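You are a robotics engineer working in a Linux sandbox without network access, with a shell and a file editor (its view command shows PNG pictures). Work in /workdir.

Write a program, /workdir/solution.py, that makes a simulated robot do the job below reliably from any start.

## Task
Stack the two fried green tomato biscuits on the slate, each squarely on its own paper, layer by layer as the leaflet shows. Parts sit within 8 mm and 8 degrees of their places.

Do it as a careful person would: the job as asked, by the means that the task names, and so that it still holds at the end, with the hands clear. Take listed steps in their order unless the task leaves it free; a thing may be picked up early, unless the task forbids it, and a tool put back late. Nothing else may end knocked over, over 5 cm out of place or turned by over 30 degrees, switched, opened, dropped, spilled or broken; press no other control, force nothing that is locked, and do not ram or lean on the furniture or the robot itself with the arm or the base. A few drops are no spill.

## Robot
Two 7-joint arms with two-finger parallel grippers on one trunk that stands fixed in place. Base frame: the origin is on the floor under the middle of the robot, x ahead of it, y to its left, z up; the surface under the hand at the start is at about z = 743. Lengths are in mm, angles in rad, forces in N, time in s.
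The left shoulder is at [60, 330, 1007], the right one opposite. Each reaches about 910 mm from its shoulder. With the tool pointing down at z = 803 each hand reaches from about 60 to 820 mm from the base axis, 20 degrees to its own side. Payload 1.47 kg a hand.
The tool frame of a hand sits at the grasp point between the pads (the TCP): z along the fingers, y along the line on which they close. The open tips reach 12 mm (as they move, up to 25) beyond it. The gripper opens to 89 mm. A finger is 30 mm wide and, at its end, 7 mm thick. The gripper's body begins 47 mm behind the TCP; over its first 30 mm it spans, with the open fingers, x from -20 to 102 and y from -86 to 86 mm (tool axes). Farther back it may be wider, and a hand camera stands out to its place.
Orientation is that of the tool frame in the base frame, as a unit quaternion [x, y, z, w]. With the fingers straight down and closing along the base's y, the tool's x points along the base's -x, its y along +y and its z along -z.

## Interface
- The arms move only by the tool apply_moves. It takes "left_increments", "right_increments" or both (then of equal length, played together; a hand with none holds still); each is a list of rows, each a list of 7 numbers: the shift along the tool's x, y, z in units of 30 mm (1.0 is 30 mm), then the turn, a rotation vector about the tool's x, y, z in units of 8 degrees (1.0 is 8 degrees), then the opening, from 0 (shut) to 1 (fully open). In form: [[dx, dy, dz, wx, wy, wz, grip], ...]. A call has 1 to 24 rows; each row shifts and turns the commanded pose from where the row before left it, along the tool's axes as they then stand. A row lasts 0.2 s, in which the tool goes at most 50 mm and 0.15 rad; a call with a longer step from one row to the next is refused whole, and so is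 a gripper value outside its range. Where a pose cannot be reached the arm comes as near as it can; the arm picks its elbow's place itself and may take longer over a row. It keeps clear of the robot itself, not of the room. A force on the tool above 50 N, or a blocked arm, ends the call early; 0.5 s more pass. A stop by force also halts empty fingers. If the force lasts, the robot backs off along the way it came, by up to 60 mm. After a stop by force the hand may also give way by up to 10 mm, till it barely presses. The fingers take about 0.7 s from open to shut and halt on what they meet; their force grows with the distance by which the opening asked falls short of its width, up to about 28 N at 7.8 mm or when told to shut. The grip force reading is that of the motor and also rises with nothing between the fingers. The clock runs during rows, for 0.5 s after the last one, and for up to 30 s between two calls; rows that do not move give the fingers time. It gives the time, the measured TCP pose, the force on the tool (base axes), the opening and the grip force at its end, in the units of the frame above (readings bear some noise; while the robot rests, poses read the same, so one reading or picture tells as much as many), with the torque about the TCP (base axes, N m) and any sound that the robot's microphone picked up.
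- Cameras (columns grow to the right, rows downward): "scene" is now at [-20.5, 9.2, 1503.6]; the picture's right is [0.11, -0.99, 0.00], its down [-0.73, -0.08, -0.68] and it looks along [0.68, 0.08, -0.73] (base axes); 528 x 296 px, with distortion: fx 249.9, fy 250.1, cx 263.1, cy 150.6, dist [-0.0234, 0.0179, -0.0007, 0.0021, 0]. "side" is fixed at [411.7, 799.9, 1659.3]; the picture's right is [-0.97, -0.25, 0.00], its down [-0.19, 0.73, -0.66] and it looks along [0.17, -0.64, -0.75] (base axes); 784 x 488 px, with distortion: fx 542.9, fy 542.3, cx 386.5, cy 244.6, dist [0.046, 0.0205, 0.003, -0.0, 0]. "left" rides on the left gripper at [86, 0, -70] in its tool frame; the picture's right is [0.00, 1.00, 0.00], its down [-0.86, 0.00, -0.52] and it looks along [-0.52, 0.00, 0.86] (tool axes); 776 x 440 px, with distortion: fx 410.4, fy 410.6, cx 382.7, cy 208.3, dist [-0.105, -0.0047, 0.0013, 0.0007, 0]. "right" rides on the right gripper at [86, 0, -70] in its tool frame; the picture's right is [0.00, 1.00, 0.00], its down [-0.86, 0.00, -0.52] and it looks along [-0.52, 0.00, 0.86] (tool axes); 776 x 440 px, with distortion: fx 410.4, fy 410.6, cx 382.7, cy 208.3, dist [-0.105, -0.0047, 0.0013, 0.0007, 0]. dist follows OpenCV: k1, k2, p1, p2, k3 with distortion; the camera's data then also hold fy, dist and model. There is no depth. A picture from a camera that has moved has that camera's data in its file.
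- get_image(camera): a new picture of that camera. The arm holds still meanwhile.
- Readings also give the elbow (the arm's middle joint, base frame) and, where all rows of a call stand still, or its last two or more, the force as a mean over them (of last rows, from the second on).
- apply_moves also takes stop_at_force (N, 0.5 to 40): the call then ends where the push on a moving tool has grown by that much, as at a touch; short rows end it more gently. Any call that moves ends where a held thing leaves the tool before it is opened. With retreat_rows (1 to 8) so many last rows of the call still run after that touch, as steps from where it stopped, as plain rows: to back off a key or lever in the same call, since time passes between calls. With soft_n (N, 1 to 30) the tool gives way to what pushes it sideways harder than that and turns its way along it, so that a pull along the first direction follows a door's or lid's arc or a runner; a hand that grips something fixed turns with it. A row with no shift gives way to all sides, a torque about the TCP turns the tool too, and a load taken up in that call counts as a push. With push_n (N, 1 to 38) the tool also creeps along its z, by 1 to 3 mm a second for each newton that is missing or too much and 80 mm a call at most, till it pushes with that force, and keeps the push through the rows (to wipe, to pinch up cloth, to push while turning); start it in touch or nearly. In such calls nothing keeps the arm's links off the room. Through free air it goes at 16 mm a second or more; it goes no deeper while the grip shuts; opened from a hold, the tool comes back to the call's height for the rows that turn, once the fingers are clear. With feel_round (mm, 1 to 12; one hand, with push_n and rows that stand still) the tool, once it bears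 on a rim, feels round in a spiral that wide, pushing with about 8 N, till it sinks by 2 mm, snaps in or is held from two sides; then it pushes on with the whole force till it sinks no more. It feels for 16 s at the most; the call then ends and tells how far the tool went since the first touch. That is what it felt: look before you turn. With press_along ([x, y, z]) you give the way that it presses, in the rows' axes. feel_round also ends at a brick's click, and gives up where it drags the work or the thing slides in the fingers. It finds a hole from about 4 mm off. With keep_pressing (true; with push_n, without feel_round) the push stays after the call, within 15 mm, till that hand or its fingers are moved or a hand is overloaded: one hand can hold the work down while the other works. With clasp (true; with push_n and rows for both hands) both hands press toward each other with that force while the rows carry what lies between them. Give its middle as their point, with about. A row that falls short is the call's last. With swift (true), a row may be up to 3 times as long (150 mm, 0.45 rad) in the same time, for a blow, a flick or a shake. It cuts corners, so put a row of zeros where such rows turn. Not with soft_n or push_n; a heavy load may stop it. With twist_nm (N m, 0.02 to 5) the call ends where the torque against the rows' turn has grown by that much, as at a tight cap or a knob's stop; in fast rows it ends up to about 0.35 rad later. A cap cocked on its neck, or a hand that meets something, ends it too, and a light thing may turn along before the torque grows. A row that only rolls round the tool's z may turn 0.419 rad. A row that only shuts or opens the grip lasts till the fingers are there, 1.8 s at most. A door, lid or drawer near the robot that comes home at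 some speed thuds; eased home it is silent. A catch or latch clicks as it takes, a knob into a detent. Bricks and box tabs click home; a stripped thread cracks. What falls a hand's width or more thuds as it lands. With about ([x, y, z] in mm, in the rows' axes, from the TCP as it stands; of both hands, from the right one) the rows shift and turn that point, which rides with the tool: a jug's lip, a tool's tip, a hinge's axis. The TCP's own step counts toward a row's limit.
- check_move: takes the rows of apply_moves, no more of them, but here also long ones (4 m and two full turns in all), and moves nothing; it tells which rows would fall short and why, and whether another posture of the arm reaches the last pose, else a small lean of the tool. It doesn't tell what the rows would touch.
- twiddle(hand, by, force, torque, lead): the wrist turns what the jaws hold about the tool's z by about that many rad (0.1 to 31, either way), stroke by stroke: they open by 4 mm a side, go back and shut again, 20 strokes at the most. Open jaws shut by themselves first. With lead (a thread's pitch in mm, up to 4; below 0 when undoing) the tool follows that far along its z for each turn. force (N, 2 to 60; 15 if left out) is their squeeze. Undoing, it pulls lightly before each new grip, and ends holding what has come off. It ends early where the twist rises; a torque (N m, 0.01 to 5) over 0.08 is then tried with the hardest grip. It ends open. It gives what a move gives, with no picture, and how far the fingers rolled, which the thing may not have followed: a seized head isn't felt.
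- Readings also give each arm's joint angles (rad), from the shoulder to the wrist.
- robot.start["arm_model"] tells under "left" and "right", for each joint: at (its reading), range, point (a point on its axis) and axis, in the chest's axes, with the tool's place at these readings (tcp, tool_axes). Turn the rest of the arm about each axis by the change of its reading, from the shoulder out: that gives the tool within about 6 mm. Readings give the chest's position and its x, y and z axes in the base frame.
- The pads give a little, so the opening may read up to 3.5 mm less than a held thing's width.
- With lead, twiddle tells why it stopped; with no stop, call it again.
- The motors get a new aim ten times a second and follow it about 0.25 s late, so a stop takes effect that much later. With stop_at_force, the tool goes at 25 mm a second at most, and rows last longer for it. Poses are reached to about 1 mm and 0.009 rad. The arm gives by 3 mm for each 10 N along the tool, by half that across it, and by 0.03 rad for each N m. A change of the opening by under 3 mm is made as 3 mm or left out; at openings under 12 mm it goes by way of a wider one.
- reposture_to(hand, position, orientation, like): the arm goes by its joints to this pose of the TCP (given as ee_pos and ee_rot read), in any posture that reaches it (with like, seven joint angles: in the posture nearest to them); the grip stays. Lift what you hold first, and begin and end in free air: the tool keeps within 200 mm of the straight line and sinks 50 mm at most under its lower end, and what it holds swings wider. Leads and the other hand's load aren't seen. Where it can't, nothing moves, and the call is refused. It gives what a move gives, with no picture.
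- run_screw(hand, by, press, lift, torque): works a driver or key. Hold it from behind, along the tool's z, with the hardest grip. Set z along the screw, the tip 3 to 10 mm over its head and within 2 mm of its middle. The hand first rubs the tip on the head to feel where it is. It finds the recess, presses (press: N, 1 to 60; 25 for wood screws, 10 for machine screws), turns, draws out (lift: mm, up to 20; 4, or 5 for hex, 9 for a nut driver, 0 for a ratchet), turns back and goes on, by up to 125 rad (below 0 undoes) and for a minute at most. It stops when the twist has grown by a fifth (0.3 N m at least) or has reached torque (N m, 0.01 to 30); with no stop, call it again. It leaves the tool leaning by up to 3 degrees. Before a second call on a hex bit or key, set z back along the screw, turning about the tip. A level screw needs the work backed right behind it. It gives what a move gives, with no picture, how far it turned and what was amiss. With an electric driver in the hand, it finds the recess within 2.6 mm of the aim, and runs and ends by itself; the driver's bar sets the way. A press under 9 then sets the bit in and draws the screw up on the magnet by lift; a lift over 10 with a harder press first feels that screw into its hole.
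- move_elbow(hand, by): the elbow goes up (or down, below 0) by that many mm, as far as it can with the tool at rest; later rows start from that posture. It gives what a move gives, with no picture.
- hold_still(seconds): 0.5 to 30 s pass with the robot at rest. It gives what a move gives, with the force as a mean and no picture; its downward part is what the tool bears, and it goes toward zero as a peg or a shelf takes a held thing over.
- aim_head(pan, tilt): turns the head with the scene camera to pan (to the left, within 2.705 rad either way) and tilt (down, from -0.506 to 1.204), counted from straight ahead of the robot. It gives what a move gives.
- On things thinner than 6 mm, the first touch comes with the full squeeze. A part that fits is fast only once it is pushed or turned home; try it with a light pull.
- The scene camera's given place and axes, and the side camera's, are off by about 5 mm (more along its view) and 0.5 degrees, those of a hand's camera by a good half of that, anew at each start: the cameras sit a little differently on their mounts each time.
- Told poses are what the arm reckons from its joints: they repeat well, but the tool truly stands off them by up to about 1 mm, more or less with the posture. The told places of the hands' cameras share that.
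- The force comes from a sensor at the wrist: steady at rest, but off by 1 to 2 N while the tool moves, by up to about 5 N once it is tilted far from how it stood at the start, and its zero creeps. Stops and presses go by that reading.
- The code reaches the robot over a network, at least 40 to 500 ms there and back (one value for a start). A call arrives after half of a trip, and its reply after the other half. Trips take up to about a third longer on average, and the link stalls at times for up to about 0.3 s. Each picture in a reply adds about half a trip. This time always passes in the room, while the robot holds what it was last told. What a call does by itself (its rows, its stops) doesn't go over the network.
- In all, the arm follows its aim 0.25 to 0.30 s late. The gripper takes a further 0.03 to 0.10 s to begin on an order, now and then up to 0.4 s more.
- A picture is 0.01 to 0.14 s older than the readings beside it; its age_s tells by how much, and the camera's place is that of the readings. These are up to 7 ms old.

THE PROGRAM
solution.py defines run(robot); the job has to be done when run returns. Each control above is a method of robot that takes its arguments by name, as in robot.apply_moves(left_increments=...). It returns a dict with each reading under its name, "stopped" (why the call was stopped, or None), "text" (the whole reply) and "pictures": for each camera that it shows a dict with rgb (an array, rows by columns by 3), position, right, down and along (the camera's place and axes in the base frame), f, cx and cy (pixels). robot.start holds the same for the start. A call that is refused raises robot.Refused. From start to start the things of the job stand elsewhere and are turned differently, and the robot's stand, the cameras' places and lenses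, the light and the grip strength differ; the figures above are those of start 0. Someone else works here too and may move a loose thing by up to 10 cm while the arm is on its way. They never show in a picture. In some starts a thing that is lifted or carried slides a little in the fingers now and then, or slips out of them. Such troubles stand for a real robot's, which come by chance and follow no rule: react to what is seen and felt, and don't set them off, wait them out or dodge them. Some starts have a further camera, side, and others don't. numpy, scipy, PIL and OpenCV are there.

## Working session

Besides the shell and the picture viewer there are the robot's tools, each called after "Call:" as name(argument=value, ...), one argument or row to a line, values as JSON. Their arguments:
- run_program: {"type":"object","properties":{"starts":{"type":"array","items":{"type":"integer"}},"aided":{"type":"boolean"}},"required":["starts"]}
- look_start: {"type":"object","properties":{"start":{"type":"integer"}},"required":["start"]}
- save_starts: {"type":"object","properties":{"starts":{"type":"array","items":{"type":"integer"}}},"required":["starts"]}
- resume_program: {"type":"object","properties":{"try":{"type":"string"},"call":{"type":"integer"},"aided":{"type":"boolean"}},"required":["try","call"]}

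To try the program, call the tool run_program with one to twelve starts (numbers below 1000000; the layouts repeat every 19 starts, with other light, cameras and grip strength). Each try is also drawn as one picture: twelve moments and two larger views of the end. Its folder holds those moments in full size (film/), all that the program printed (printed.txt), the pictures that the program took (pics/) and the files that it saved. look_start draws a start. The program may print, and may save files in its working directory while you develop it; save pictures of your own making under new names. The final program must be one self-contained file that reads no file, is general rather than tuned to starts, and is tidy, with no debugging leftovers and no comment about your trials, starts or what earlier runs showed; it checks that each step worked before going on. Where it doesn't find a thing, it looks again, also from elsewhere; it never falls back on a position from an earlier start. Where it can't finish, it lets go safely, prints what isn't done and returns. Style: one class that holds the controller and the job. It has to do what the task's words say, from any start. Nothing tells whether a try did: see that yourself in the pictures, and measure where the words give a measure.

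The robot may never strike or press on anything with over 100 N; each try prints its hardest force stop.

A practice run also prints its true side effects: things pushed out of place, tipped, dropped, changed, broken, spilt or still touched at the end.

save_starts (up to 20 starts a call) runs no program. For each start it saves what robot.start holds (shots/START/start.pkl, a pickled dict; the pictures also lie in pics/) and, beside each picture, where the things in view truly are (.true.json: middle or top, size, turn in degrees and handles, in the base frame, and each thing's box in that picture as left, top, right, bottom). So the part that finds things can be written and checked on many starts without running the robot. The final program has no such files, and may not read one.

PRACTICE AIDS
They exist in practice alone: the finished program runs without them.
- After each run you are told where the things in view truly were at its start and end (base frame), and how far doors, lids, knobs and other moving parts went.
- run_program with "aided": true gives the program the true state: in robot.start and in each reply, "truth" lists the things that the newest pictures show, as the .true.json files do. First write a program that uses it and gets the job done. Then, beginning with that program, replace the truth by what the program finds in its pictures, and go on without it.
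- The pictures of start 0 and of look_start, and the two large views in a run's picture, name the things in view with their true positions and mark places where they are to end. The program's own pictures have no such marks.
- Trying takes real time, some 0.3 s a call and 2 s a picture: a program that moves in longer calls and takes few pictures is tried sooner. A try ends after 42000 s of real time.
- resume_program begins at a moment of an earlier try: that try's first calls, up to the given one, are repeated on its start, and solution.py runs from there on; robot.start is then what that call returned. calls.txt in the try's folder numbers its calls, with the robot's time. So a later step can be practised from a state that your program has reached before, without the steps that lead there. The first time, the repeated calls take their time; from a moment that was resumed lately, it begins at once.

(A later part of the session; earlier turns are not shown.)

```bash
cd /workdir; cat > tr.py <<'E'
import json,glob,pickle
def truth(s):
    T={}
    for f in glob.glob(f'shots/{s}/pics/*.true.json'):
        for t in json.load(open(f))['things']:
            T[(t['name'],tuple(t['centre']))]=t
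    return sorted(T.values(),key=lambda t:t['name'])
if __name__=='__main__':
  for s in range(20):
    d=pickle.load(open(f'shots/{s}/start.pkl','rb'))
    print('==',s,d['left_ee_pos'],d['right_ee_pos'],d['left_ee_rot'],d['right_ee_rot'],d['head pan, tilt'],list(d['pictures']))
    for t in truth(s): print('  ',t['name'],t['centre'],t.get('size'),t.get('yaw'),t.get('foot_top_z'), t.get('tilt') or '')
E
python3 tr.py
python3 -c "
from PIL import Image
for n,cam,w,h,c in (('scene','scene',528,296,4),('side','side',784,488,3)):
  for part in range(2):
    r=(10+c-1)//c
    M=Image.new('RGB',(w*c,h*r))
    for i in range(10):
        M.paste(Image.open(f'shots/{part*10+i}/pics/000_{cam}.png'),(i%c*w,i//c*h))
    M.save(f'm_{n}{part}.png')
"
```

```text
== 0 [444.6, 674.4, 1031.5] [498.5, -263.3, 998.8] [0.0, 1.0, 0.0, 0.0] [0.0, 1.0, 0.0, 0.0] [0.112, 0.822] ['scene', 'right', 'left', 'side']
   biscuit bottom [638.0, 435.0, 750.0] [54.0, 54.0, 14.0] 146.0 [743.0, 757.0] 
   biscuit bottom [666.0, 241.0, 754.0] [54.0, 54.0, 14.0] -95.0 [747.0, 761.0] 
   biscuit top [834.0, 311.0, 757.0] [54.0, 54.0, 20.0] -95.0 [747.0, 767.0] 
   biscuit top [825.0, 226.0, 757.0] [54.0, 54.0, 20.0] -95.0 [747.0, 767.0] 
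   checked towel [631.0, -576.0, 765.0] None None None 
   egg round [750.0, 276.0, 753.0] [54.0, 54.0, 12.0] -95.0 [747.0, 759.0] 
   fillings pan [678.0, -214.0, 750.0] [200.0, 280.0, 13.0] -100.0 [743.0, 756.0] 
   fried green tomato [606.0, -158.0, 754.0] [57.0, 57.0, 14.0] -100.0 [747.0, 761.0] 
   fried green tomato [750.0, -270.0, 754.0] [57.0, 57.0, 14.0] -100.0 [747.0, 761.0] 
   pimento cheese round [764.0, -185.0, 753.0] [50.0, 50.0, 11.0] -100.0 [747.0, 758.0] 
   ripe tomato round [678.0, -214.0, 753.0] [55.0, 55.0, 11.0] -100.0 [747.0, 758.0] 
   sausage patty [592.0, -243.0, 754.0] [52.0, 52.0, 13.0] -100.0 [747.0, 760.0] 
   serving slate [683.0, 39.0, 749.0] [240.0, 130.0, 11.0] 134.0 [743.0, 754.0] 
== 1 [459.9, 52.1, 1015.5] [374.4, -273.3, 1093.5] [0.0, 1.0, 0.0, 0.0] [0.001, 1.0, 0.0, 0.0] [-0.044, 0.88] ['scene', 'right', 'left', 'side']
   biscuit bottom [534.0, 220.0, 760.0] [54.0, 54.0, 14.0] -104.0 [753.0, 767.0] 
   biscuit bottom [556.0, 112.0, 760.0] [54.0, 54.0, 14.0] -92.0 [753.0, 767.0] 
   biscuit top [718.0, 193.0, 763.0] [54.0, 54.0, 20.0] -92.0 [753.0, 773.0] 
   biscuit top [715.0, 107.0, 763.0] [54.0, 54.0, 20.0] -92.0 [753.0, 773.0] 
   bread pan [637.0, 153.0, 756.0] [200.0, 280.0, 13.0] -92.0 [749.0, 762.0] 
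   egg round [637.0, 153.0, 759.0] [54.0, 54.0, 12.0] -92.0 [753.0, 765.0] 
   fillings pan [596.0, -357.0, 756.0] [200.0, 280.0, 13.0] -91.0 [749.0, 762.0] 
   fried green tomato [517.0, -313.0, 760.0] [57.0, 57.0, 14.0] -91.0 [753.0, 767.0] 
   fried green tomato [675.0, -402.0, 760.0] [57.0, 57.0, 14.0] -91.0 [753.0, 767.0] 
   pimento cheese round [677.0, -316.0, 759.0] [50.0, 50.0, 11.0] -91.0 [753.0, 764.0] 
   ripe tomato round [596.0, -357.0, 759.0] [55.0, 55.0, 11.0] -91.0 [753.0, 764.0] 
   sausage patty [515.0, -399.0, 760.0] [52.0, 52.0, 13.0] -91.0 [753.0, 766.0] 
   serving slate [634.0, -96.0, 755.0] [240.0, 130.0, 11.0] -106.0 [749.0, 760.0] 
== 2 [395.9, 239.6, 1059.4] [443.1, -133.9, 1050.6] [0.0, 1.0, 0.0, 0.0] [0.0, 1.0, 0.0, 0.0] [0.215, 0.88] ['scene', 'right', 'left', 'side']
   biscuit bottom [591.0, 379.0, 746.0] [54.0, 54.0, 14.0] 179.0 [739.0, 753.0] 
   biscuit bottom [581.0, 303.0, 746.0] [54.0, 54.0, 14.0] -89.0 [739.0, 753.0] 
   biscuit top [739.0, 392.0, 749.0] [54.0, 54.0, 20.0] -89.0 [739.0, 759.0] 
   biscuit top [741.0, 306.0, 749.0] [54.0, 54.0, 20.0] -89.0 [739.0, 759.0] 
   bread pan [660.0, 348.0, 742.0] [200.0, 280.0, 13.0] -89.0 [735.0, 748.0] 
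   egg round [660.0, 348.0, 745.0] [54.0, 54.0, 12.0] -89.0 [739.0, 751.0] 
   fillings pan [649.0, -157.0, 742.0] [200.0, 280.0, 13.0] -93.0 [735.0, 748.0] 
   fried green tomato [571.0, -110.0, 746.0] [57.0, 57.0, 14.0] -93.0 [739.0, 753.0] 
   fried green tomato [726.0, -204.0, 746.0] [57.0, 57.0, 14.0] -93.0 [739.0, 753.0] 
   pimento cheese round [731.0, -119.0, 745.0] [50.0, 50.0, 11.0] -93.0 [739.0, 750.0] 
   ripe tomato round [649.0, -157.0, 745.0] [55.0, 55.0, 11.0] -93.0 [739.0, 750.0] 
   sausage patty [566.0, -196.0, 746.0] [52.0, 52.0, 13.0] -93.0 [739.0, 752.0] 
   serving slate [627.0, 54.0, 741.0] [240.0, 130.0, 11.0] -3.0 [735.0, 746.0] 
== 3 [331.6, 624.2, 1043.3] [464.9, -156.9, 974.7] [0.0, 1.0, 0.001, 0.0] [0.0, 1.0, -0.001, 0.0] [0.033, 0.867] ['scene', 'right', 'left', 'side']
   biscuit bottom [574.0, 406.0, 745.0] [54.0, 54.0, 14.0] 1.0 [738.0, 752.0] 
   biscuit bottom [578.0, 296.0, 745.0] [54.0, 54.0, 14.0] -85.0 [738.0, 752.0] 
   biscuit top [729.0, 396.0, 748.0] [54.0, 54.0, 20.0] -85.0 [738.0, 758.0] 
   biscuit top [737.0, 311.0, 748.0] [54.0, 54.0, 20.0] -85.0 [738.0, 758.0] 
   egg round [654.0, 346.0, 744.0] [54.0, 54.0, 12.0] -85.0 [738.0, 750.0] 
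   fillings pan [688.0, -148.0, 740.0] [200.0, 280.0, 13.0] -88.0 [734.0, 747.0] 
   fried green tomato [606.0, -108.0, 745.0] [57.0, 57.0, 14.0] -88.0 [738.0, 752.0] 
   fried green tomato [769.0, -188.0, 745.0] [57.0, 57.0, 14.0] -88.0 [738.0, 752.0] 
   pimento cheese round [766.0, -102.0, 743.0] [50.0, 50.0, 11.0] -88.0 [738.0, 749.0] 
   ripe tomato round [688.0, -148.0, 743.0] [55.0, 55.0, 11.0] -88.0 [738.0, 749.0] 
   sausage patty [609.0, -194.0, 744.0] [52.0, 52.0, 13.0] -88.0 [738.0, 751.0] 
   serving slate [665.0, 97.0, 739.0] [240.0, 130.0, 11.0] -84.0 [734.0, 745.0] 
== 4 [339.7, 616.8, 1070.9] [454.4, -663.0, 991.2] [0.001, 1.0, 0.0, 0.0] [0.0, 1.0, 0.0, 0.0] [0.077, 0.831] ['scene', 'right', 'left', 'side']
   biscuit bottom [666.0, 382.0, 760.0] [54.0, 54.0, 14.0] -96.0 [753.0, 767.0] 
   biscuit bottom [657.0, 297.0, 760.0] [54.0, 54.0, 14.0] -96.0 [753.0, 767.0] 
   biscuit top [825.0, 364.0, 763.0] [54.0, 54.0, 20.0] -96.0 [753.0, 773.0] 
   biscuit top [816.0, 279.0, 763.0] [54.0, 54.0, 20.0] -96.0 [753.0, 773.0] 
   checked towel [609.0, -519.0, 771.0] None None None 
   egg round [741.0, 331.0, 759.0] [54.0, 54.0, 12.0] -96.0 [753.0, 765.0] 
   fried green tomato [573.0, -102.0, 760.0] [57.0, 57.0, 14.0] -97.0 [753.0, 767.0] 
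   fried green tomato [721.0, -208.0, 760.0] [57.0, 57.0, 14.0] -97.0 [753.0, 767.0] 
   pimento cheese round [732.0, -122.0, 759.0] [50.0, 50.0, 11.0] -97.0 [753.0, 764.0] 
   ripe tomato round [647.0, -155.0, 759.0] [55.0, 55.0, 11.0] -97.0 [753.0, 764.0] 
   sausage patty [562.0, -187.0, 760.0] [52.0, 52.0, 13.0] -97.0 [753.0, 766.0] 
   serving slate [670.0, 60.0, 755.0] [240.0, 130.0, 11.0] 171.0 [749.0, 760.0] 
== 5 [451.5, 665.8, 995.9] [486.4, -262.5, 1010.1] [0.0, 1.0, 0.0, -0.001] [0.0, 1.0, 0.0, 0.0] [0.066, 0.833] ['scene', 'right', 'left', 'side']
   biscuit bottom [577.0, 321.0, 754.0] [54.0, 54.0, 14.0] -91.0 [747.0, 761.0] 
   biscuit bottom [576.0, 235.0, 754.0] [54.0, 54.0, 14.0] -91.0 [747.0, 761.0] 
   biscuit top [737.0, 319.0, 757.0] [54.0, 54.0, 20.0] -91.0 [747.0, 767.0] 
   biscuit top [736.0, 233.0, 757.0] [54.0, 54.0, 20.0] -91.0 [747.0, 767.0] 
   checked towel [606.0, -582.0, 766.0] None None None 
   egg round [656.0, 277.0, 753.0] [54.0, 54.0, 12.0] -91.0 [747.0, 759.0] 
   fillings pan [649.0, -233.0, 750.0] [200.0, 280.0, 13.0] -91.0 [743.0, 756.0] 
   fried green tomato [569.0, -189.0, 754.0] [57.0, 57.0, 14.0] -91.0 [747.0, 761.0] 
   fried green tomato [728.0, -277.0, 754.0] [57.0, 57.0, 14.0] -91.0 [747.0, 761.0] 
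   pimento cheese round [729.0, -191.0, 753.0] [50.0, 50.0, 11.0] -91.0 [747.0, 758.0] 
   ripe tomato round [649.0, -233.0, 753.0] [55.0, 55.0, 11.0] -91.0 [747.0, 758.0] 
   sausage patty [568.0, -275.0, 754.0] [52.0, 52.0, 13.0] -91.0 [747.0, 760.0] 
   serving slate [678.0, 22.0, 749.0] [240.0, 130.0, 11.0] 104.0 [743.0, 754.0] 
== 6 [442.9, 675.2, 980.8] [594.6, -277.6, 1000.6] [0.0, 1.0, 0.0, 0.0] [0.0, 1.0, 0.0, 0.0] [-0.035, 0.826] ['scene', 'right', 'left', 'side']
   biscuit bottom [653.0, 343.0, 749.0] [54.0, 54.0, 14.0] -39.0 [742.0, 756.0] 
   biscuit bottom [674.0, 248.0, 749.0] [54.0, 54.0, 14.0] -95.0 [742.0, 756.0] 
   biscuit top [841.0, 320.0, 752.0] [54.0, 54.0, 20.0] -95.0 [742.0, 762.0] 
   biscuit top [833.0, 234.0, 752.0] [54.0, 54.0, 20.0] -95.0 [742.0, 762.0] 
   checked towel [644.0, -569.0, 760.0] None None None 
   egg round [757.0, 284.0, 748.0] [54.0, 54.0, 12.0] -95.0 [742.0, 754.0] 
   fillings pan [678.0, -215.0, 744.0] [200.0, 280.0, 13.0] -96.0 [738.0, 751.0] 
   fried green tomato [603.0, -164.0, 749.0] [57.0, 57.0, 14.0] -96.0 [742.0, 756.0] 
   fried green tomato [752.0, -267.0, 749.0] [57.0, 57.0, 14.0] -96.0 [742.0, 756.0] 
   pimento cheese round [762.0, -181.0, 747.0] [50.0, 50.0, 11.0] -96.0 [742.0, 753.0] 
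   ripe tomato round [678.0, -215.0, 747.0] [55.0, 55.0, 11.0] -96.0 [742.0, 753.0] 
   sausage patty [593.0, -249.0, 748.0] [52.0, 52.0, 13.0] -96.0 [742.0, 755.0] 
   serving slate [694.0, 39.0, 743.0] [240.0, 130.0, 11.0] 112.0 [738.0, 749.0] 
== 7 [444.0, 297.2, 1028.0] [441.4, -139.1, 1066.1] [0.0, 1.0, 0.0, 0.001] [0.0, 1.0, 0.0, 0.0] [0.175, 0.874] ['scene', 'right', 'left', 'side']
   biscuit bottom [570.0, 406.0, 748.0] [54.0, 54.0, 14.0] -90.0 [741.0, 755.0] 
   biscuit bottom [569.0, 320.0, 748.0] [54.0, 54.0, 14.0] -90.0 [741.0, 755.0] 
   biscuit top [730.0, 404.0, 751.0] [54.0, 54.0, 20.0] -90.0 [741.0, 761.0] 
   biscuit top [729.0, 318.0, 751.0] [54.0, 54.0, 20.0] -90.0 [741.0, 761.0] 
   bread pan [649.0, 362.0, 743.0] [200.0, 280.0, 13.0] -90.0 [737.0, 750.0] 
   egg round [649.0, 362.0, 747.0] [54.0, 54.0, 12.0] -90.0 [741.0, 753.0] 
   fillings pan [626.0, -139.0, 743.0] [200.0, 280.0, 13.0] -86.0 [737.0, 750.0] 
   fried green tomato [544.0, -101.0, 748.0] [57.0, 57.0, 14.0] -86.0 [741.0, 755.0] 
   fried green tomato [709.0, -176.0, 748.0] [57.0, 57.0, 14.0] -86.0 [741.0, 755.0] 
   pimento cheese round [703.0, -90.0, 746.0] [50.0, 50.0, 11.0] -86.0 [741.0, 752.0] 
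   ripe tomato round [626.0, -139.0, 746.0] [55.0, 55.0, 11.0] -86.0 [741.0, 752.0] 
   sausage patty [550.0, -187.0, 747.0] [52.0, 52.0, 13.0] -86.0 [741.0, 754.0] 
   serving slate [594.0, 95.0, 742.0] [240.0, 130.0, 11.0] 160.0 [737.0, 748.0] 
== 8 [381.6, 568.5, 1080.3] [389.7, -249.6, 1067.1] [0.001, 1.0, 0.001, 0.0] [0.0, 1.0, 0.0, 0.0] [-0.096, 0.845] ['scene', 'right', 'left', 'side']
   biscuit bottom [606.0, 256.0, 754.0] [54.0, 54.0, 14.0] -91.0 [747.0, 761.0] 
   biscuit bottom [605.0, 170.0, 754.0] [54.0, 54.0, 14.0] -91.0 [747.0, 761.0] 
   biscuit top [766.0, 254.0, 757.0] [54.0, 54.0, 20.0] -91.0 [747.0, 767.0] 
   biscuit top [765.0, 168.0, 757.0] [54.0, 54.0, 20.0] -91.0 [747.0, 767.0] 
   egg round [686.0, 212.0, 753.0] [54.0, 54.0, 12.0] -91.0 [747.0, 759.0] 
   fillings pan [634.0, -283.0, 749.0] [200.0, 280.0, 13.0] -91.0 [743.0, 756.0] 
   fried green tomato [555.0, -238.0, 754.0] [57.0, 57.0, 14.0] -91.0 [747.0, 761.0] 
   fried green tomato [713.0, -328.0, 754.0] [57.0, 57.0, 14.0] -91.0 [747.0, 761.0] 
   pimento cheese round [715.0, -242.0, 752.0] [50.0, 50.0, 11.0] -91.0 [747.0, 758.0] 
   ripe tomato round [634.0, -283.0, 752.0] [55.0, 55.0, 11.0] -91.0 [747.0, 758.0] 
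   sausage patty [553.0, -324.0, 753.0] [52.0, 52.0, 13.0] -91.0 [747.0, 760.0] 
   serving slate [669.0, -1.0, 748.0] [240.0, 130.0, 11.0] 13.0 [743.0, 754.0] 
== 9 [443.5, 675.2, 1036.4] [366.5, -137.5, 1088.7] [-0.001, 1.0, 0.0, -0.001] [0.0, 1.0, 0.0, 0.002] [0.08, 0.883] ['scene', 'right', 'left', 'side']
   biscuit bottom [563.0, 457.0, 755.0] [54.0, 54.0, 14.0] 56.0 [748.0, 762.0] 
   biscuit bottom [567.0, 252.0, 759.0] [54.0, 54.0, 14.0] -91.0 [752.0, 766.0] 
   biscuit top [728.0, 334.0, 762.0] [54.0, 54.0, 20.0] -91.0 [752.0, 772.0] 
   biscuit top [726.0, 248.0, 762.0] [54.0, 54.0, 20.0] -91.0 [752.0, 772.0] 
   egg round [647.0, 293.0, 758.0] [54.0, 54.0, 12.0] -91.0 [752.0, 764.0] 
   fillings pan [604.0, -219.0, 755.0] [200.0, 280.0, 13.0] -91.0 [748.0, 761.0] 
   fried green tomato [525.0, -174.0, 759.0] [57.0, 57.0, 14.0] -91.0 [752.0, 766.0] 
   fried green tomato [683.0, -264.0, 759.0] [57.0, 57.0, 14.0] -91.0 [752.0, 766.0] 
   pimento cheese round [685.0, -178.0, 758.0] [50.0, 50.0, 11.0] -91.0 [752.0, 763.0] 
   ripe tomato round [604.0, -219.0, 758.0] [55.0, 55.0, 11.0] -91.0 [752.0, 763.0] 
   sausage patty [523.0, -260.0, 759.0] [52.0, 52.0, 13.0] -91.0 [752.0, 765.0] 
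   serving slate [600.0, 39.0, 754.0] [240.0, 130.0, 11.0] 52.0 [748.0, 759.0] 
== 10 [474.9, 637.2, 1011.6] [405.0, -223.5, 1066.5] [0.0, 1.0, 0.0, 0.0] [0.0, 1.0, 0.0, 0.0] [0.106, 0.88] ['scene', 'right', 'left', 'side']
   biscuit bottom [549.0, 375.0, 753.0] [54.0, 54.0, 14.0] 120.0 [746.0, 760.0] 
   biscuit bottom [559.0, 196.0, 757.0] [54.0, 54.0, 14.0] -91.0 [750.0, 764.0] 
   biscuit top [720.0, 279.0, 760.0] [54.0, 54.0, 20.0] -91.0 [750.0, 770.0] 
   biscuit top [719.0, 193.0, 760.0] [54.0, 54.0, 20.0] -91.0 [750.0, 770.0] 
   egg round [639.0, 237.0, 756.0] [54.0, 54.0, 12.0] -91.0 [750.0, 762.0] 
   fillings pan [630.0, -273.0, 753.0] [200.0, 280.0, 13.0] -91.0 [746.0, 759.0] 
   fried green tomato [551.0, -228.0, 757.0] [57.0, 57.0, 14.0] -91.0 [750.0, 764.0] 
   fried green tomato [709.0, -317.0, 757.0] [57.0, 57.0, 14.0] -91.0 [750.0, 764.0] 
   pimento cheese round [711.0, -231.0, 756.0] [50.0, 50.0, 11.0] -91.0 [750.0, 761.0] 
   ripe tomato round [630.0, -273.0, 756.0] [55.0, 55.0, 11.0] -91.0 [750.0, 761.0] 
   sausage patty [549.0, -314.0, 757.0] [52.0, 52.0, 13.0] -91.0 [750.0, 763.0] 
   serving slate [598.0, -31.0, 752.0] [240.0, 130.0, 11.0] 30.0 [746.0, 757.0] 
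== 11 [454.1, 88.6, 1027.2] [398.6, -235.5, 1085.0] [0.0, 1.0, 0.0, 0.0] [0.001, 1.0, 0.0, 0.0] [0.005, 0.876] ['scene', 'right', 'left', 'side']
   biscuit bottom [564.0, 329.0, 745.0] [54.0, 54.0, 14.0] -165.0 [738.0, 752.0] 
   biscuit bottom [576.0, 157.0, 749.0] [54.0, 54.0, 14.0] -88.0 [742.0, 756.0] 
   biscuit top [733.0, 247.0, 752.0] [54.0, 54.0, 20.0] -88.0 [742.0, 762.0] 
   biscuit top [736.0, 161.0, 752.0] [54.0, 54.0, 20.0] -88.0 [742.0, 762.0] 
   bread pan [655.0, 202.0, 744.0] [200.0, 280.0, 13.0] -88.0 [738.0, 751.0] 
   egg round [655.0, 202.0, 748.0] [54.0, 54.0, 12.0] -88.0 [742.0, 754.0] 
   fillings pan [664.0, -310.0, 744.0] [200.0, 280.0, 13.0] -89.0 [738.0, 751.0] 
   fried green tomato [583.0, -268.0, 749.0] [57.0, 57.0, 14.0] -89.0 [742.0, 756.0] 
   fried green tomato [744.0, -352.0, 749.0] [57.0, 57.0, 14.0] -89.0 [742.0, 756.0] 
   pimento cheese round [743.0, -266.0, 747.0] [50.0, 50.0, 11.0] -89.0 [742.0, 753.0] 
   ripe tomato round [664.0, -310.0, 747.0] [55.0, 55.0, 11.0] -89.0 [742.0, 753.0] 
   sausage patty [584.0, -354.0, 748.0] [52.0, 52.0, 13.0] -89.0 [742.0, 755.0] 
   serving slate [608.0, -44.0, 743.0] [240.0, 130.0, 11.0] -11.0 [738.0, 749.0] 
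== 12 [422.0, 191.6, 1074.4] [445.4, -125.7, 1018.6] [-0.001, 1.0, 0.0, 0.0] [0.0, 1.0, 0.0, 0.0] [0.012, 0.675] ['scene', 'right', 'left', 'side']
   biscuit bottom [550.0, 372.0, 746.0] [54.0, 54.0, 14.0] 104.0 [739.0, 753.0] 
   biscuit bottom [578.0, 270.0, 746.0] [54.0, 54.0, 14.0] -89.0 [739.0, 753.0] 
   biscuit top [736.0, 360.0, 749.0] [54.0, 54.0, 20.0] -89.0 [739.0, 759.0] 
   biscuit top [738.0, 274.0, 749.0] [54.0, 54.0, 20.0] -89.0 [739.0, 759.0] 
   bread pan [657.0, 315.0, 742.0] [200.0, 280.0, 13.0] -89.0 [735.0, 748.0] 
   egg round [657.0, 315.0, 745.0] [54.0, 54.0, 12.0] -89.0 [739.0, 751.0] 
   fillings pan [639.0, -176.0, 742.0] [200.0, 280.0, 13.0] -80.0 [735.0, 748.0] 
   fried green tomato [553.0, -147.0, 746.0] [57.0, 57.0, 14.0] -80.0 [739.0, 753.0] 
   fried green tomato [725.0, -204.0, 746.0] [57.0, 57.0, 14.0] -80.0 [739.0, 753.0] 
   pimento cheese round [710.0, -119.0, 745.0] [50.0, 50.0, 11.0] -80.0 [739.0, 750.0] 
   ripe tomato round [639.0, -176.0, 745.0] [55.0, 55.0, 11.0] -80.0 [739.0, 750.0] 
   sausage patty [568.0, -232.0, 746.0] [52.0, 52.0, 13.0] -80.0 [739.0, 752.0] 
   serving slate [637.0, 77.0, 741.0] [240.0, 130.0, 11.0] -154.0 [735.0, 746.0] 
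== 13 [425.4, 182.4, 1060.9] [430.9, -169.0, 1070.5] [0.0, 1.0, 0.0, 0.0] [0.0, 1.0, 0.0, 0.0] [0.147, 0.859] ['scene', 'right', 'left', 'side']
   biscuit bottom [552.0, 339.0, 761.0] [54.0, 54.0, 14.0] -59.0 [754.0, 768.0] 
   biscuit bottom [582.0, 261.0, 761.0] [54.0, 54.0, 14.0] -89.0 [754.0, 768.0] 
   biscuit top [740.0, 350.0, 764.0] [54.0, 54.0, 20.0] -89.0 [754.0, 774.0] 
   biscuit top [742.0, 264.0, 764.0] [54.0, 54.0, 20.0] -89.0 [754.0, 774.0] 
   bread pan [661.0, 305.0, 756.0] [200.0, 280.0, 13.0] -89.0 [750.0, 763.0] 
   egg round [661.0, 305.0, 760.0] [54.0, 54.0, 12.0] -89.0 [754.0, 766.0] 
   fillings pan [655.0, -198.0, 756.0] [200.0, 280.0, 13.0] -89.0 [750.0, 763.0] 
   fried green tomato [574.0, -156.0, 761.0] [57.0, 57.0, 14.0] -89.0 [754.0, 768.0] 
   fried green tomato [736.0, -239.0, 761.0] [57.0, 57.0, 14.0] -89.0 [754.0, 768.0] 
   pimento cheese round [734.0, -153.0, 759.0] [50.0, 50.0, 11.0] -89.0 [754.0, 765.0] 
   ripe tomato round [655.0, -198.0, 759.0] [55.0, 55.0, 11.0] -89.0 [754.0, 765.0] 
   sausage patty [576.0, -242.0, 760.0] [52.0, 52.0, 13.0] -89.0 [754.0, 767.0] 
   serving slate [657.0, 55.0, 755.0] [240.0, 130.0, 11.0] -169.0 [750.0, 761.0] 
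== 14 [462.8, 653.1, 1006.1] [452.3, -243.1, 1008.5] [0.002, 1.0, 0.0, -0.001] [-0.001, 1.0, -0.001, 0.001] [-0.171, 0.681] ['scene', 'right', 'left', 'side']
   biscuit bottom [599.0, 332.0, 753.0] [54.0, 54.0, 14.0] -76.0 [746.0, 760.0] 
   biscuit bottom [609.0, 222.0, 753.0] [54.0, 54.0, 14.0] -93.0 [746.0, 760.0] 
   biscuit top [773.0, 300.0, 756.0] [54.0, 54.0, 20.0] -93.0 [746.0, 766.0] 
   biscuit top [769.0, 214.0, 756.0] [54.0, 54.0, 20.0] -93.0 [746.0, 766.0] 
   egg round [691.0, 261.0, 752.0] [54.0, 54.0, 12.0] -93.0 [746.0, 758.0] 
   fillings pan [655.0, -242.0, 748.0] [200.0, 280.0, 13.0] -97.0 [742.0, 755.0] 
   fried green tomato [581.0, -189.0, 753.0] [57.0, 57.0, 14.0] -97.0 [746.0, 760.0] 
   fried green tomato [729.0, -294.0, 753.0] [57.0, 57.0, 14.0] -97.0 [746.0, 760.0] 
   pimento cheese round [740.0, -209.0, 751.0] [50.0, 50.0, 11.0] -97.0 [746.0, 757.0] 
   ripe tomato round [655.0, -242.0, 751.0] [55.0, 55.0, 11.0] -97.0 [746.0, 757.0] 
   sausage patty [571.0, -274.0, 752.0] [52.0, 52.0, 13.0] -97.0 [746.0, 759.0] 
   serving slate [671.0, -25.0, 747.0] [240.0, 130.0, 11.0] -9.0 [742.0, 753.0] 
== 15 [485.4, 91.0, 1058.2] [420.4, -274.9, 1031.9] [0.0, 1.0, 0.001, -0.001] [0.0, 1.0, 0.0, 0.0] [0.272, 0.785] ['scene', 'right', 'left', 'side']
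   biscuit bottom [514.0, 259.0, 738.0] [54.0, 54.0, 14.0] -43.0 [731.0, 745.0] 
   biscuit bottom [608.0, 153.0, 742.0] [54.0, 54.0, 14.0] -87.0 [735.0, 749.0] 
   biscuit top [764.0, 248.0, 745.0] [54.0, 54.0, 20.0] -87.0 [735.0, 755.0] 
   biscuit top [768.0, 162.0, 745.0] [54.0, 54.0, 20.0] -87.0 [735.0, 755.0] 
   bread pan [686.0, 201.0, 737.0] [200.0, 280.0, 13.0] -87.0 [731.0, 744.0] 
   egg round [686.0, 201.0, 741.0] [54.0, 54.0, 12.0] -87.0 [735.0, 747.0] 
   fillings pan [698.0, -304.0, 737.0] [200.0, 280.0, 13.0] -87.0 [731.0, 744.0] 
   fried green tomato [616.0, -266.0, 742.0] [57.0, 57.0, 14.0] -87.0 [735.0, 749.0] 
   fried green tomato [781.0, -342.0, 742.0] [57.0, 57.0, 14.0] -87.0 [735.0, 749.0] 
   pimento cheese round [776.0, -256.0, 740.0] [50.0, 50.0, 11.0] -87.0 [735.0, 746.0] 
   ripe tomato round [698.0, -304.0, 740.0] [55.0, 55.0, 11.0] -87.0 [735.0, 746.0] 
   sausage patty [621.0, -351.0, 741.0] [52.0, 52.0, 13.0] -87.0 [735.0, 748.0] 
   serving slate [636.0, -16.0, 736.0] [240.0, 130.0, 11.0] 12.0 [731.0, 742.0] 
== 16 [422.1, 189.6, 1032.2] [458.3, -226.5, 1031.3] [-0.001, 1.0, 0.0, 0.0] [0.0, 1.0, 0.0, 0.001] [0.044, 0.895] ['scene', 'right', 'left', 'side']
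   biscuit bottom [524.0, 319.0, 751.0] [54.0, 54.0, 14.0] -88.0 [744.0, 758.0] 
   biscuit bottom [549.0, 223.0, 751.0] [54.0, 54.0, 14.0] -88.0 [744.0, 758.0] 
   biscuit top [707.0, 314.0, 754.0] [54.0, 54.0, 20.0] -88.0 [744.0, 764.0] 
   biscuit top [709.0, 228.0, 754.0] [54.0, 54.0, 20.0] -88.0 [744.0, 764.0] 
   bread pan [628.0, 269.0, 746.0] [200.0, 280.0, 13.0] -88.0 [740.0, 753.0] 
   egg round [628.0, 269.0, 750.0] [54.0, 54.0, 12.0] -88.0 [744.0, 756.0] 
   fillings pan [643.0, -241.0, 746.0] [200.0, 280.0, 13.0] -88.0 [740.0, 753.0] 
   fried green tomato [561.0, -201.0, 751.0] [57.0, 57.0, 14.0] -88.0 [744.0, 758.0] 
   fried green tomato [724.0, -282.0, 751.0] [57.0, 57.0, 14.0] -88.0 [744.0, 758.0] 
   pimento cheese round [721.0, -196.0, 749.0] [50.0, 50.0, 11.0] -88.0 [744.0, 755.0] 
   ripe tomato round [643.0, -241.0, 749.0] [55.0, 55.0, 11.0] -88.0 [744.0, 755.0] 
   sausage patty [564.0, -287.0, 750.0] [52.0, 52.0, 13.0] -88.0 [744.0, 757.0] 
   serving slate [590.0, 17.0, 745.0] [240.0, 130.0, 11.0] 141.0 [740.0, 751.0] 
== 17 [510.7, 205.6, 990.2] [505.5, -310.4, 1030.5] [0.0, 1.0, 0.0, 0.001] [0.0, 1.0, -0.001, 0.0] [-0.082, 0.859] ['scene', 'right', 'left', 'side']
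   biscuit bottom [599.0, 298.0, 752.0] [54.0, 54.0, 14.0] -94.0 [745.0, 759.0] 
   biscuit bottom [593.0, 213.0, 752.0] [54.0, 54.0, 14.0] -94.0 [745.0, 759.0] 
   biscuit top [758.0, 287.0, 755.0] [54.0, 54.0, 20.0] -94.0 [745.0, 765.0] 
   biscuit top [752.0, 201.0, 755.0] [54.0, 54.0, 20.0] -94.0 [745.0, 765.0] 
   bread pan [676.0, 250.0, 747.0] [200.0, 280.0, 13.0] -94.0 [741.0, 754.0] 
   checked towel [578.0, -605.0, 763.0] None None None 
   egg round [676.0, 250.0, 751.0] [54.0, 54.0, 12.0] -94.0 [745.0, 757.0] 
   fillings pan [640.0, -259.0, 747.0] [200.0, 280.0, 13.0] -94.0 [741.0, 754.0] 
   fried green tomato [563.0, -210.0, 752.0] [57.0, 57.0, 14.0] -94.0 [745.0, 759.0] 
   fried green tomato [716.0, -307.0, 752.0] [57.0, 57.0, 14.0] -94.0 [745.0, 759.0] 
   pimento cheese round [723.0, -222.0, 750.0] [50.0, 50.0, 11.0] -94.0 [745.0, 756.0] 
   ripe tomato round [640.0, -259.0, 750.0] [55.0, 55.0, 11.0] -94.0 [745.0, 756.0] 
   sausage patty [557.0, -296.0, 751.0] [52.0, 52.0, 13.0] -94.0 [745.0, 758.0] 
   serving slate [639.0, -59.0, 746.0] [240.0, 130.0, 11.0] 170.0 [741.0, 752.0] 
== 18 [466.0, 648.7, 975.9] [401.1, -230.8, 1064.8] [0.0, 1.0, 0.0, 0.0] [0.0, 1.0, 0.001, 0.001] [-0.023, 0.869] ['scene', 'right', 'left', 'side']
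   biscuit bottom [559.0, 292.0, 746.0] [54.0, 54.0, 14.0] -86.0 [739.0, 753.0] 
   biscuit bottom [566.0, 206.0, 746.0] [54.0, 54.0, 14.0] -86.0 [739.0, 753.0] 
   biscuit top [719.0, 303.0, 749.0] [54.0, 54.0, 20.0] -86.0 [739.0, 759.0] 
   biscuit top [725.0, 218.0, 749.0] [54.0, 54.0, 20.0] -86.0 [739.0, 759.0] 
   egg round [642.0, 255.0, 745.0] [54.0, 54.0, 12.0] -86.0 [739.0, 751.0] 
   fillings pan [645.0, -249.0, 742.0] [200.0, 280.0, 13.0] -83.0 [735.0, 748.0] 
   fried green tomato [560.0, -216.0, 746.0] [57.0, 57.0, 14.0] -83.0 [739.0, 753.0] 
   fried green tomato [729.0, -283.0, 746.0] [57.0, 57.0, 14.0] -83.0 [739.0, 753.0] 
   pimento cheese round [719.0, -197.0, 745.0] [50.0, 50.0, 11.0] -83.0 [739.0, 750.0] 
   ripe tomato round [645.0, -249.0, 745.0] [55.0, 55.0, 11.0] -83.0 [739.0, 750.0] 
   sausage patty [570.0, -301.0, 746.0] [52.0, 52.0, 13.0] -83.0 [739.0, 752.0] 
   serving slate [620.0, -27.0, 741.0] [240.0, 130.0, 11.0] -9.0 [735.0, 746.0] 
== 19 [335.6, 620.6, 1001.7] [446.5, -121.5, 1024.5] [0.0, 1.0, 0.0, 0.0] [0.0, 1.0, 0.0, 0.0] [0.248, 0.866] ['scene', 'right', 'left', 'side']
   biscuit bottom [593.0, 489.0, 744.0] [54.0, 54.0, 14.0] 146.0 [737.0, 751.0] 
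   biscuit bottom [621.0, 296.0, 748.0] [54.0, 54.0, 14.0] -95.0 [741.0, 755.0] 
   biscuit top [789.0, 366.0, 751.0] [54.0, 54.0, 20.0] -95.0 [741.0, 761.0] 
   biscuit top [781.0, 280.0, 751.0] [54.0, 54.0, 20.0] -95.0 [741.0, 761.0] 
   egg round [705.0, 331.0, 747.0] [54.0, 54.0, 12.0] -95.0 [741.0, 753.0] 
   fillings pan [633.0, -160.0, 744.0] [200.0, 280.0, 13.0] -100.0 [737.0, 750.0] 
   fried green tomato [561.0, -104.0, 748.0] [57.0, 57.0, 14.0] -100.0 [741.0, 755.0] 
   fried green tomato [705.0, -215.0, 748.0] [57.0, 57.0, 14.0] -100.0 [741.0, 755.0] 
   pimento cheese round [719.0, -130.0, 747.0] [50.0, 50.0, 11.0] -100.0 [741.0, 752.0] 
   ripe tomato round [633.0, -160.0, 747.0] [55.0, 55.0, 11.0] -100.0 [741.0, 752.0] 
   sausage patty [547.0, -189.0, 748.0] [52.0, 52.0, 13.0] -100.0 [741.0, 754.0] 
   serving slate [638.0, 94.0, 743.0] [240.0, 130.0, 11.0] 134.0 [737.0, 748.0] 
```

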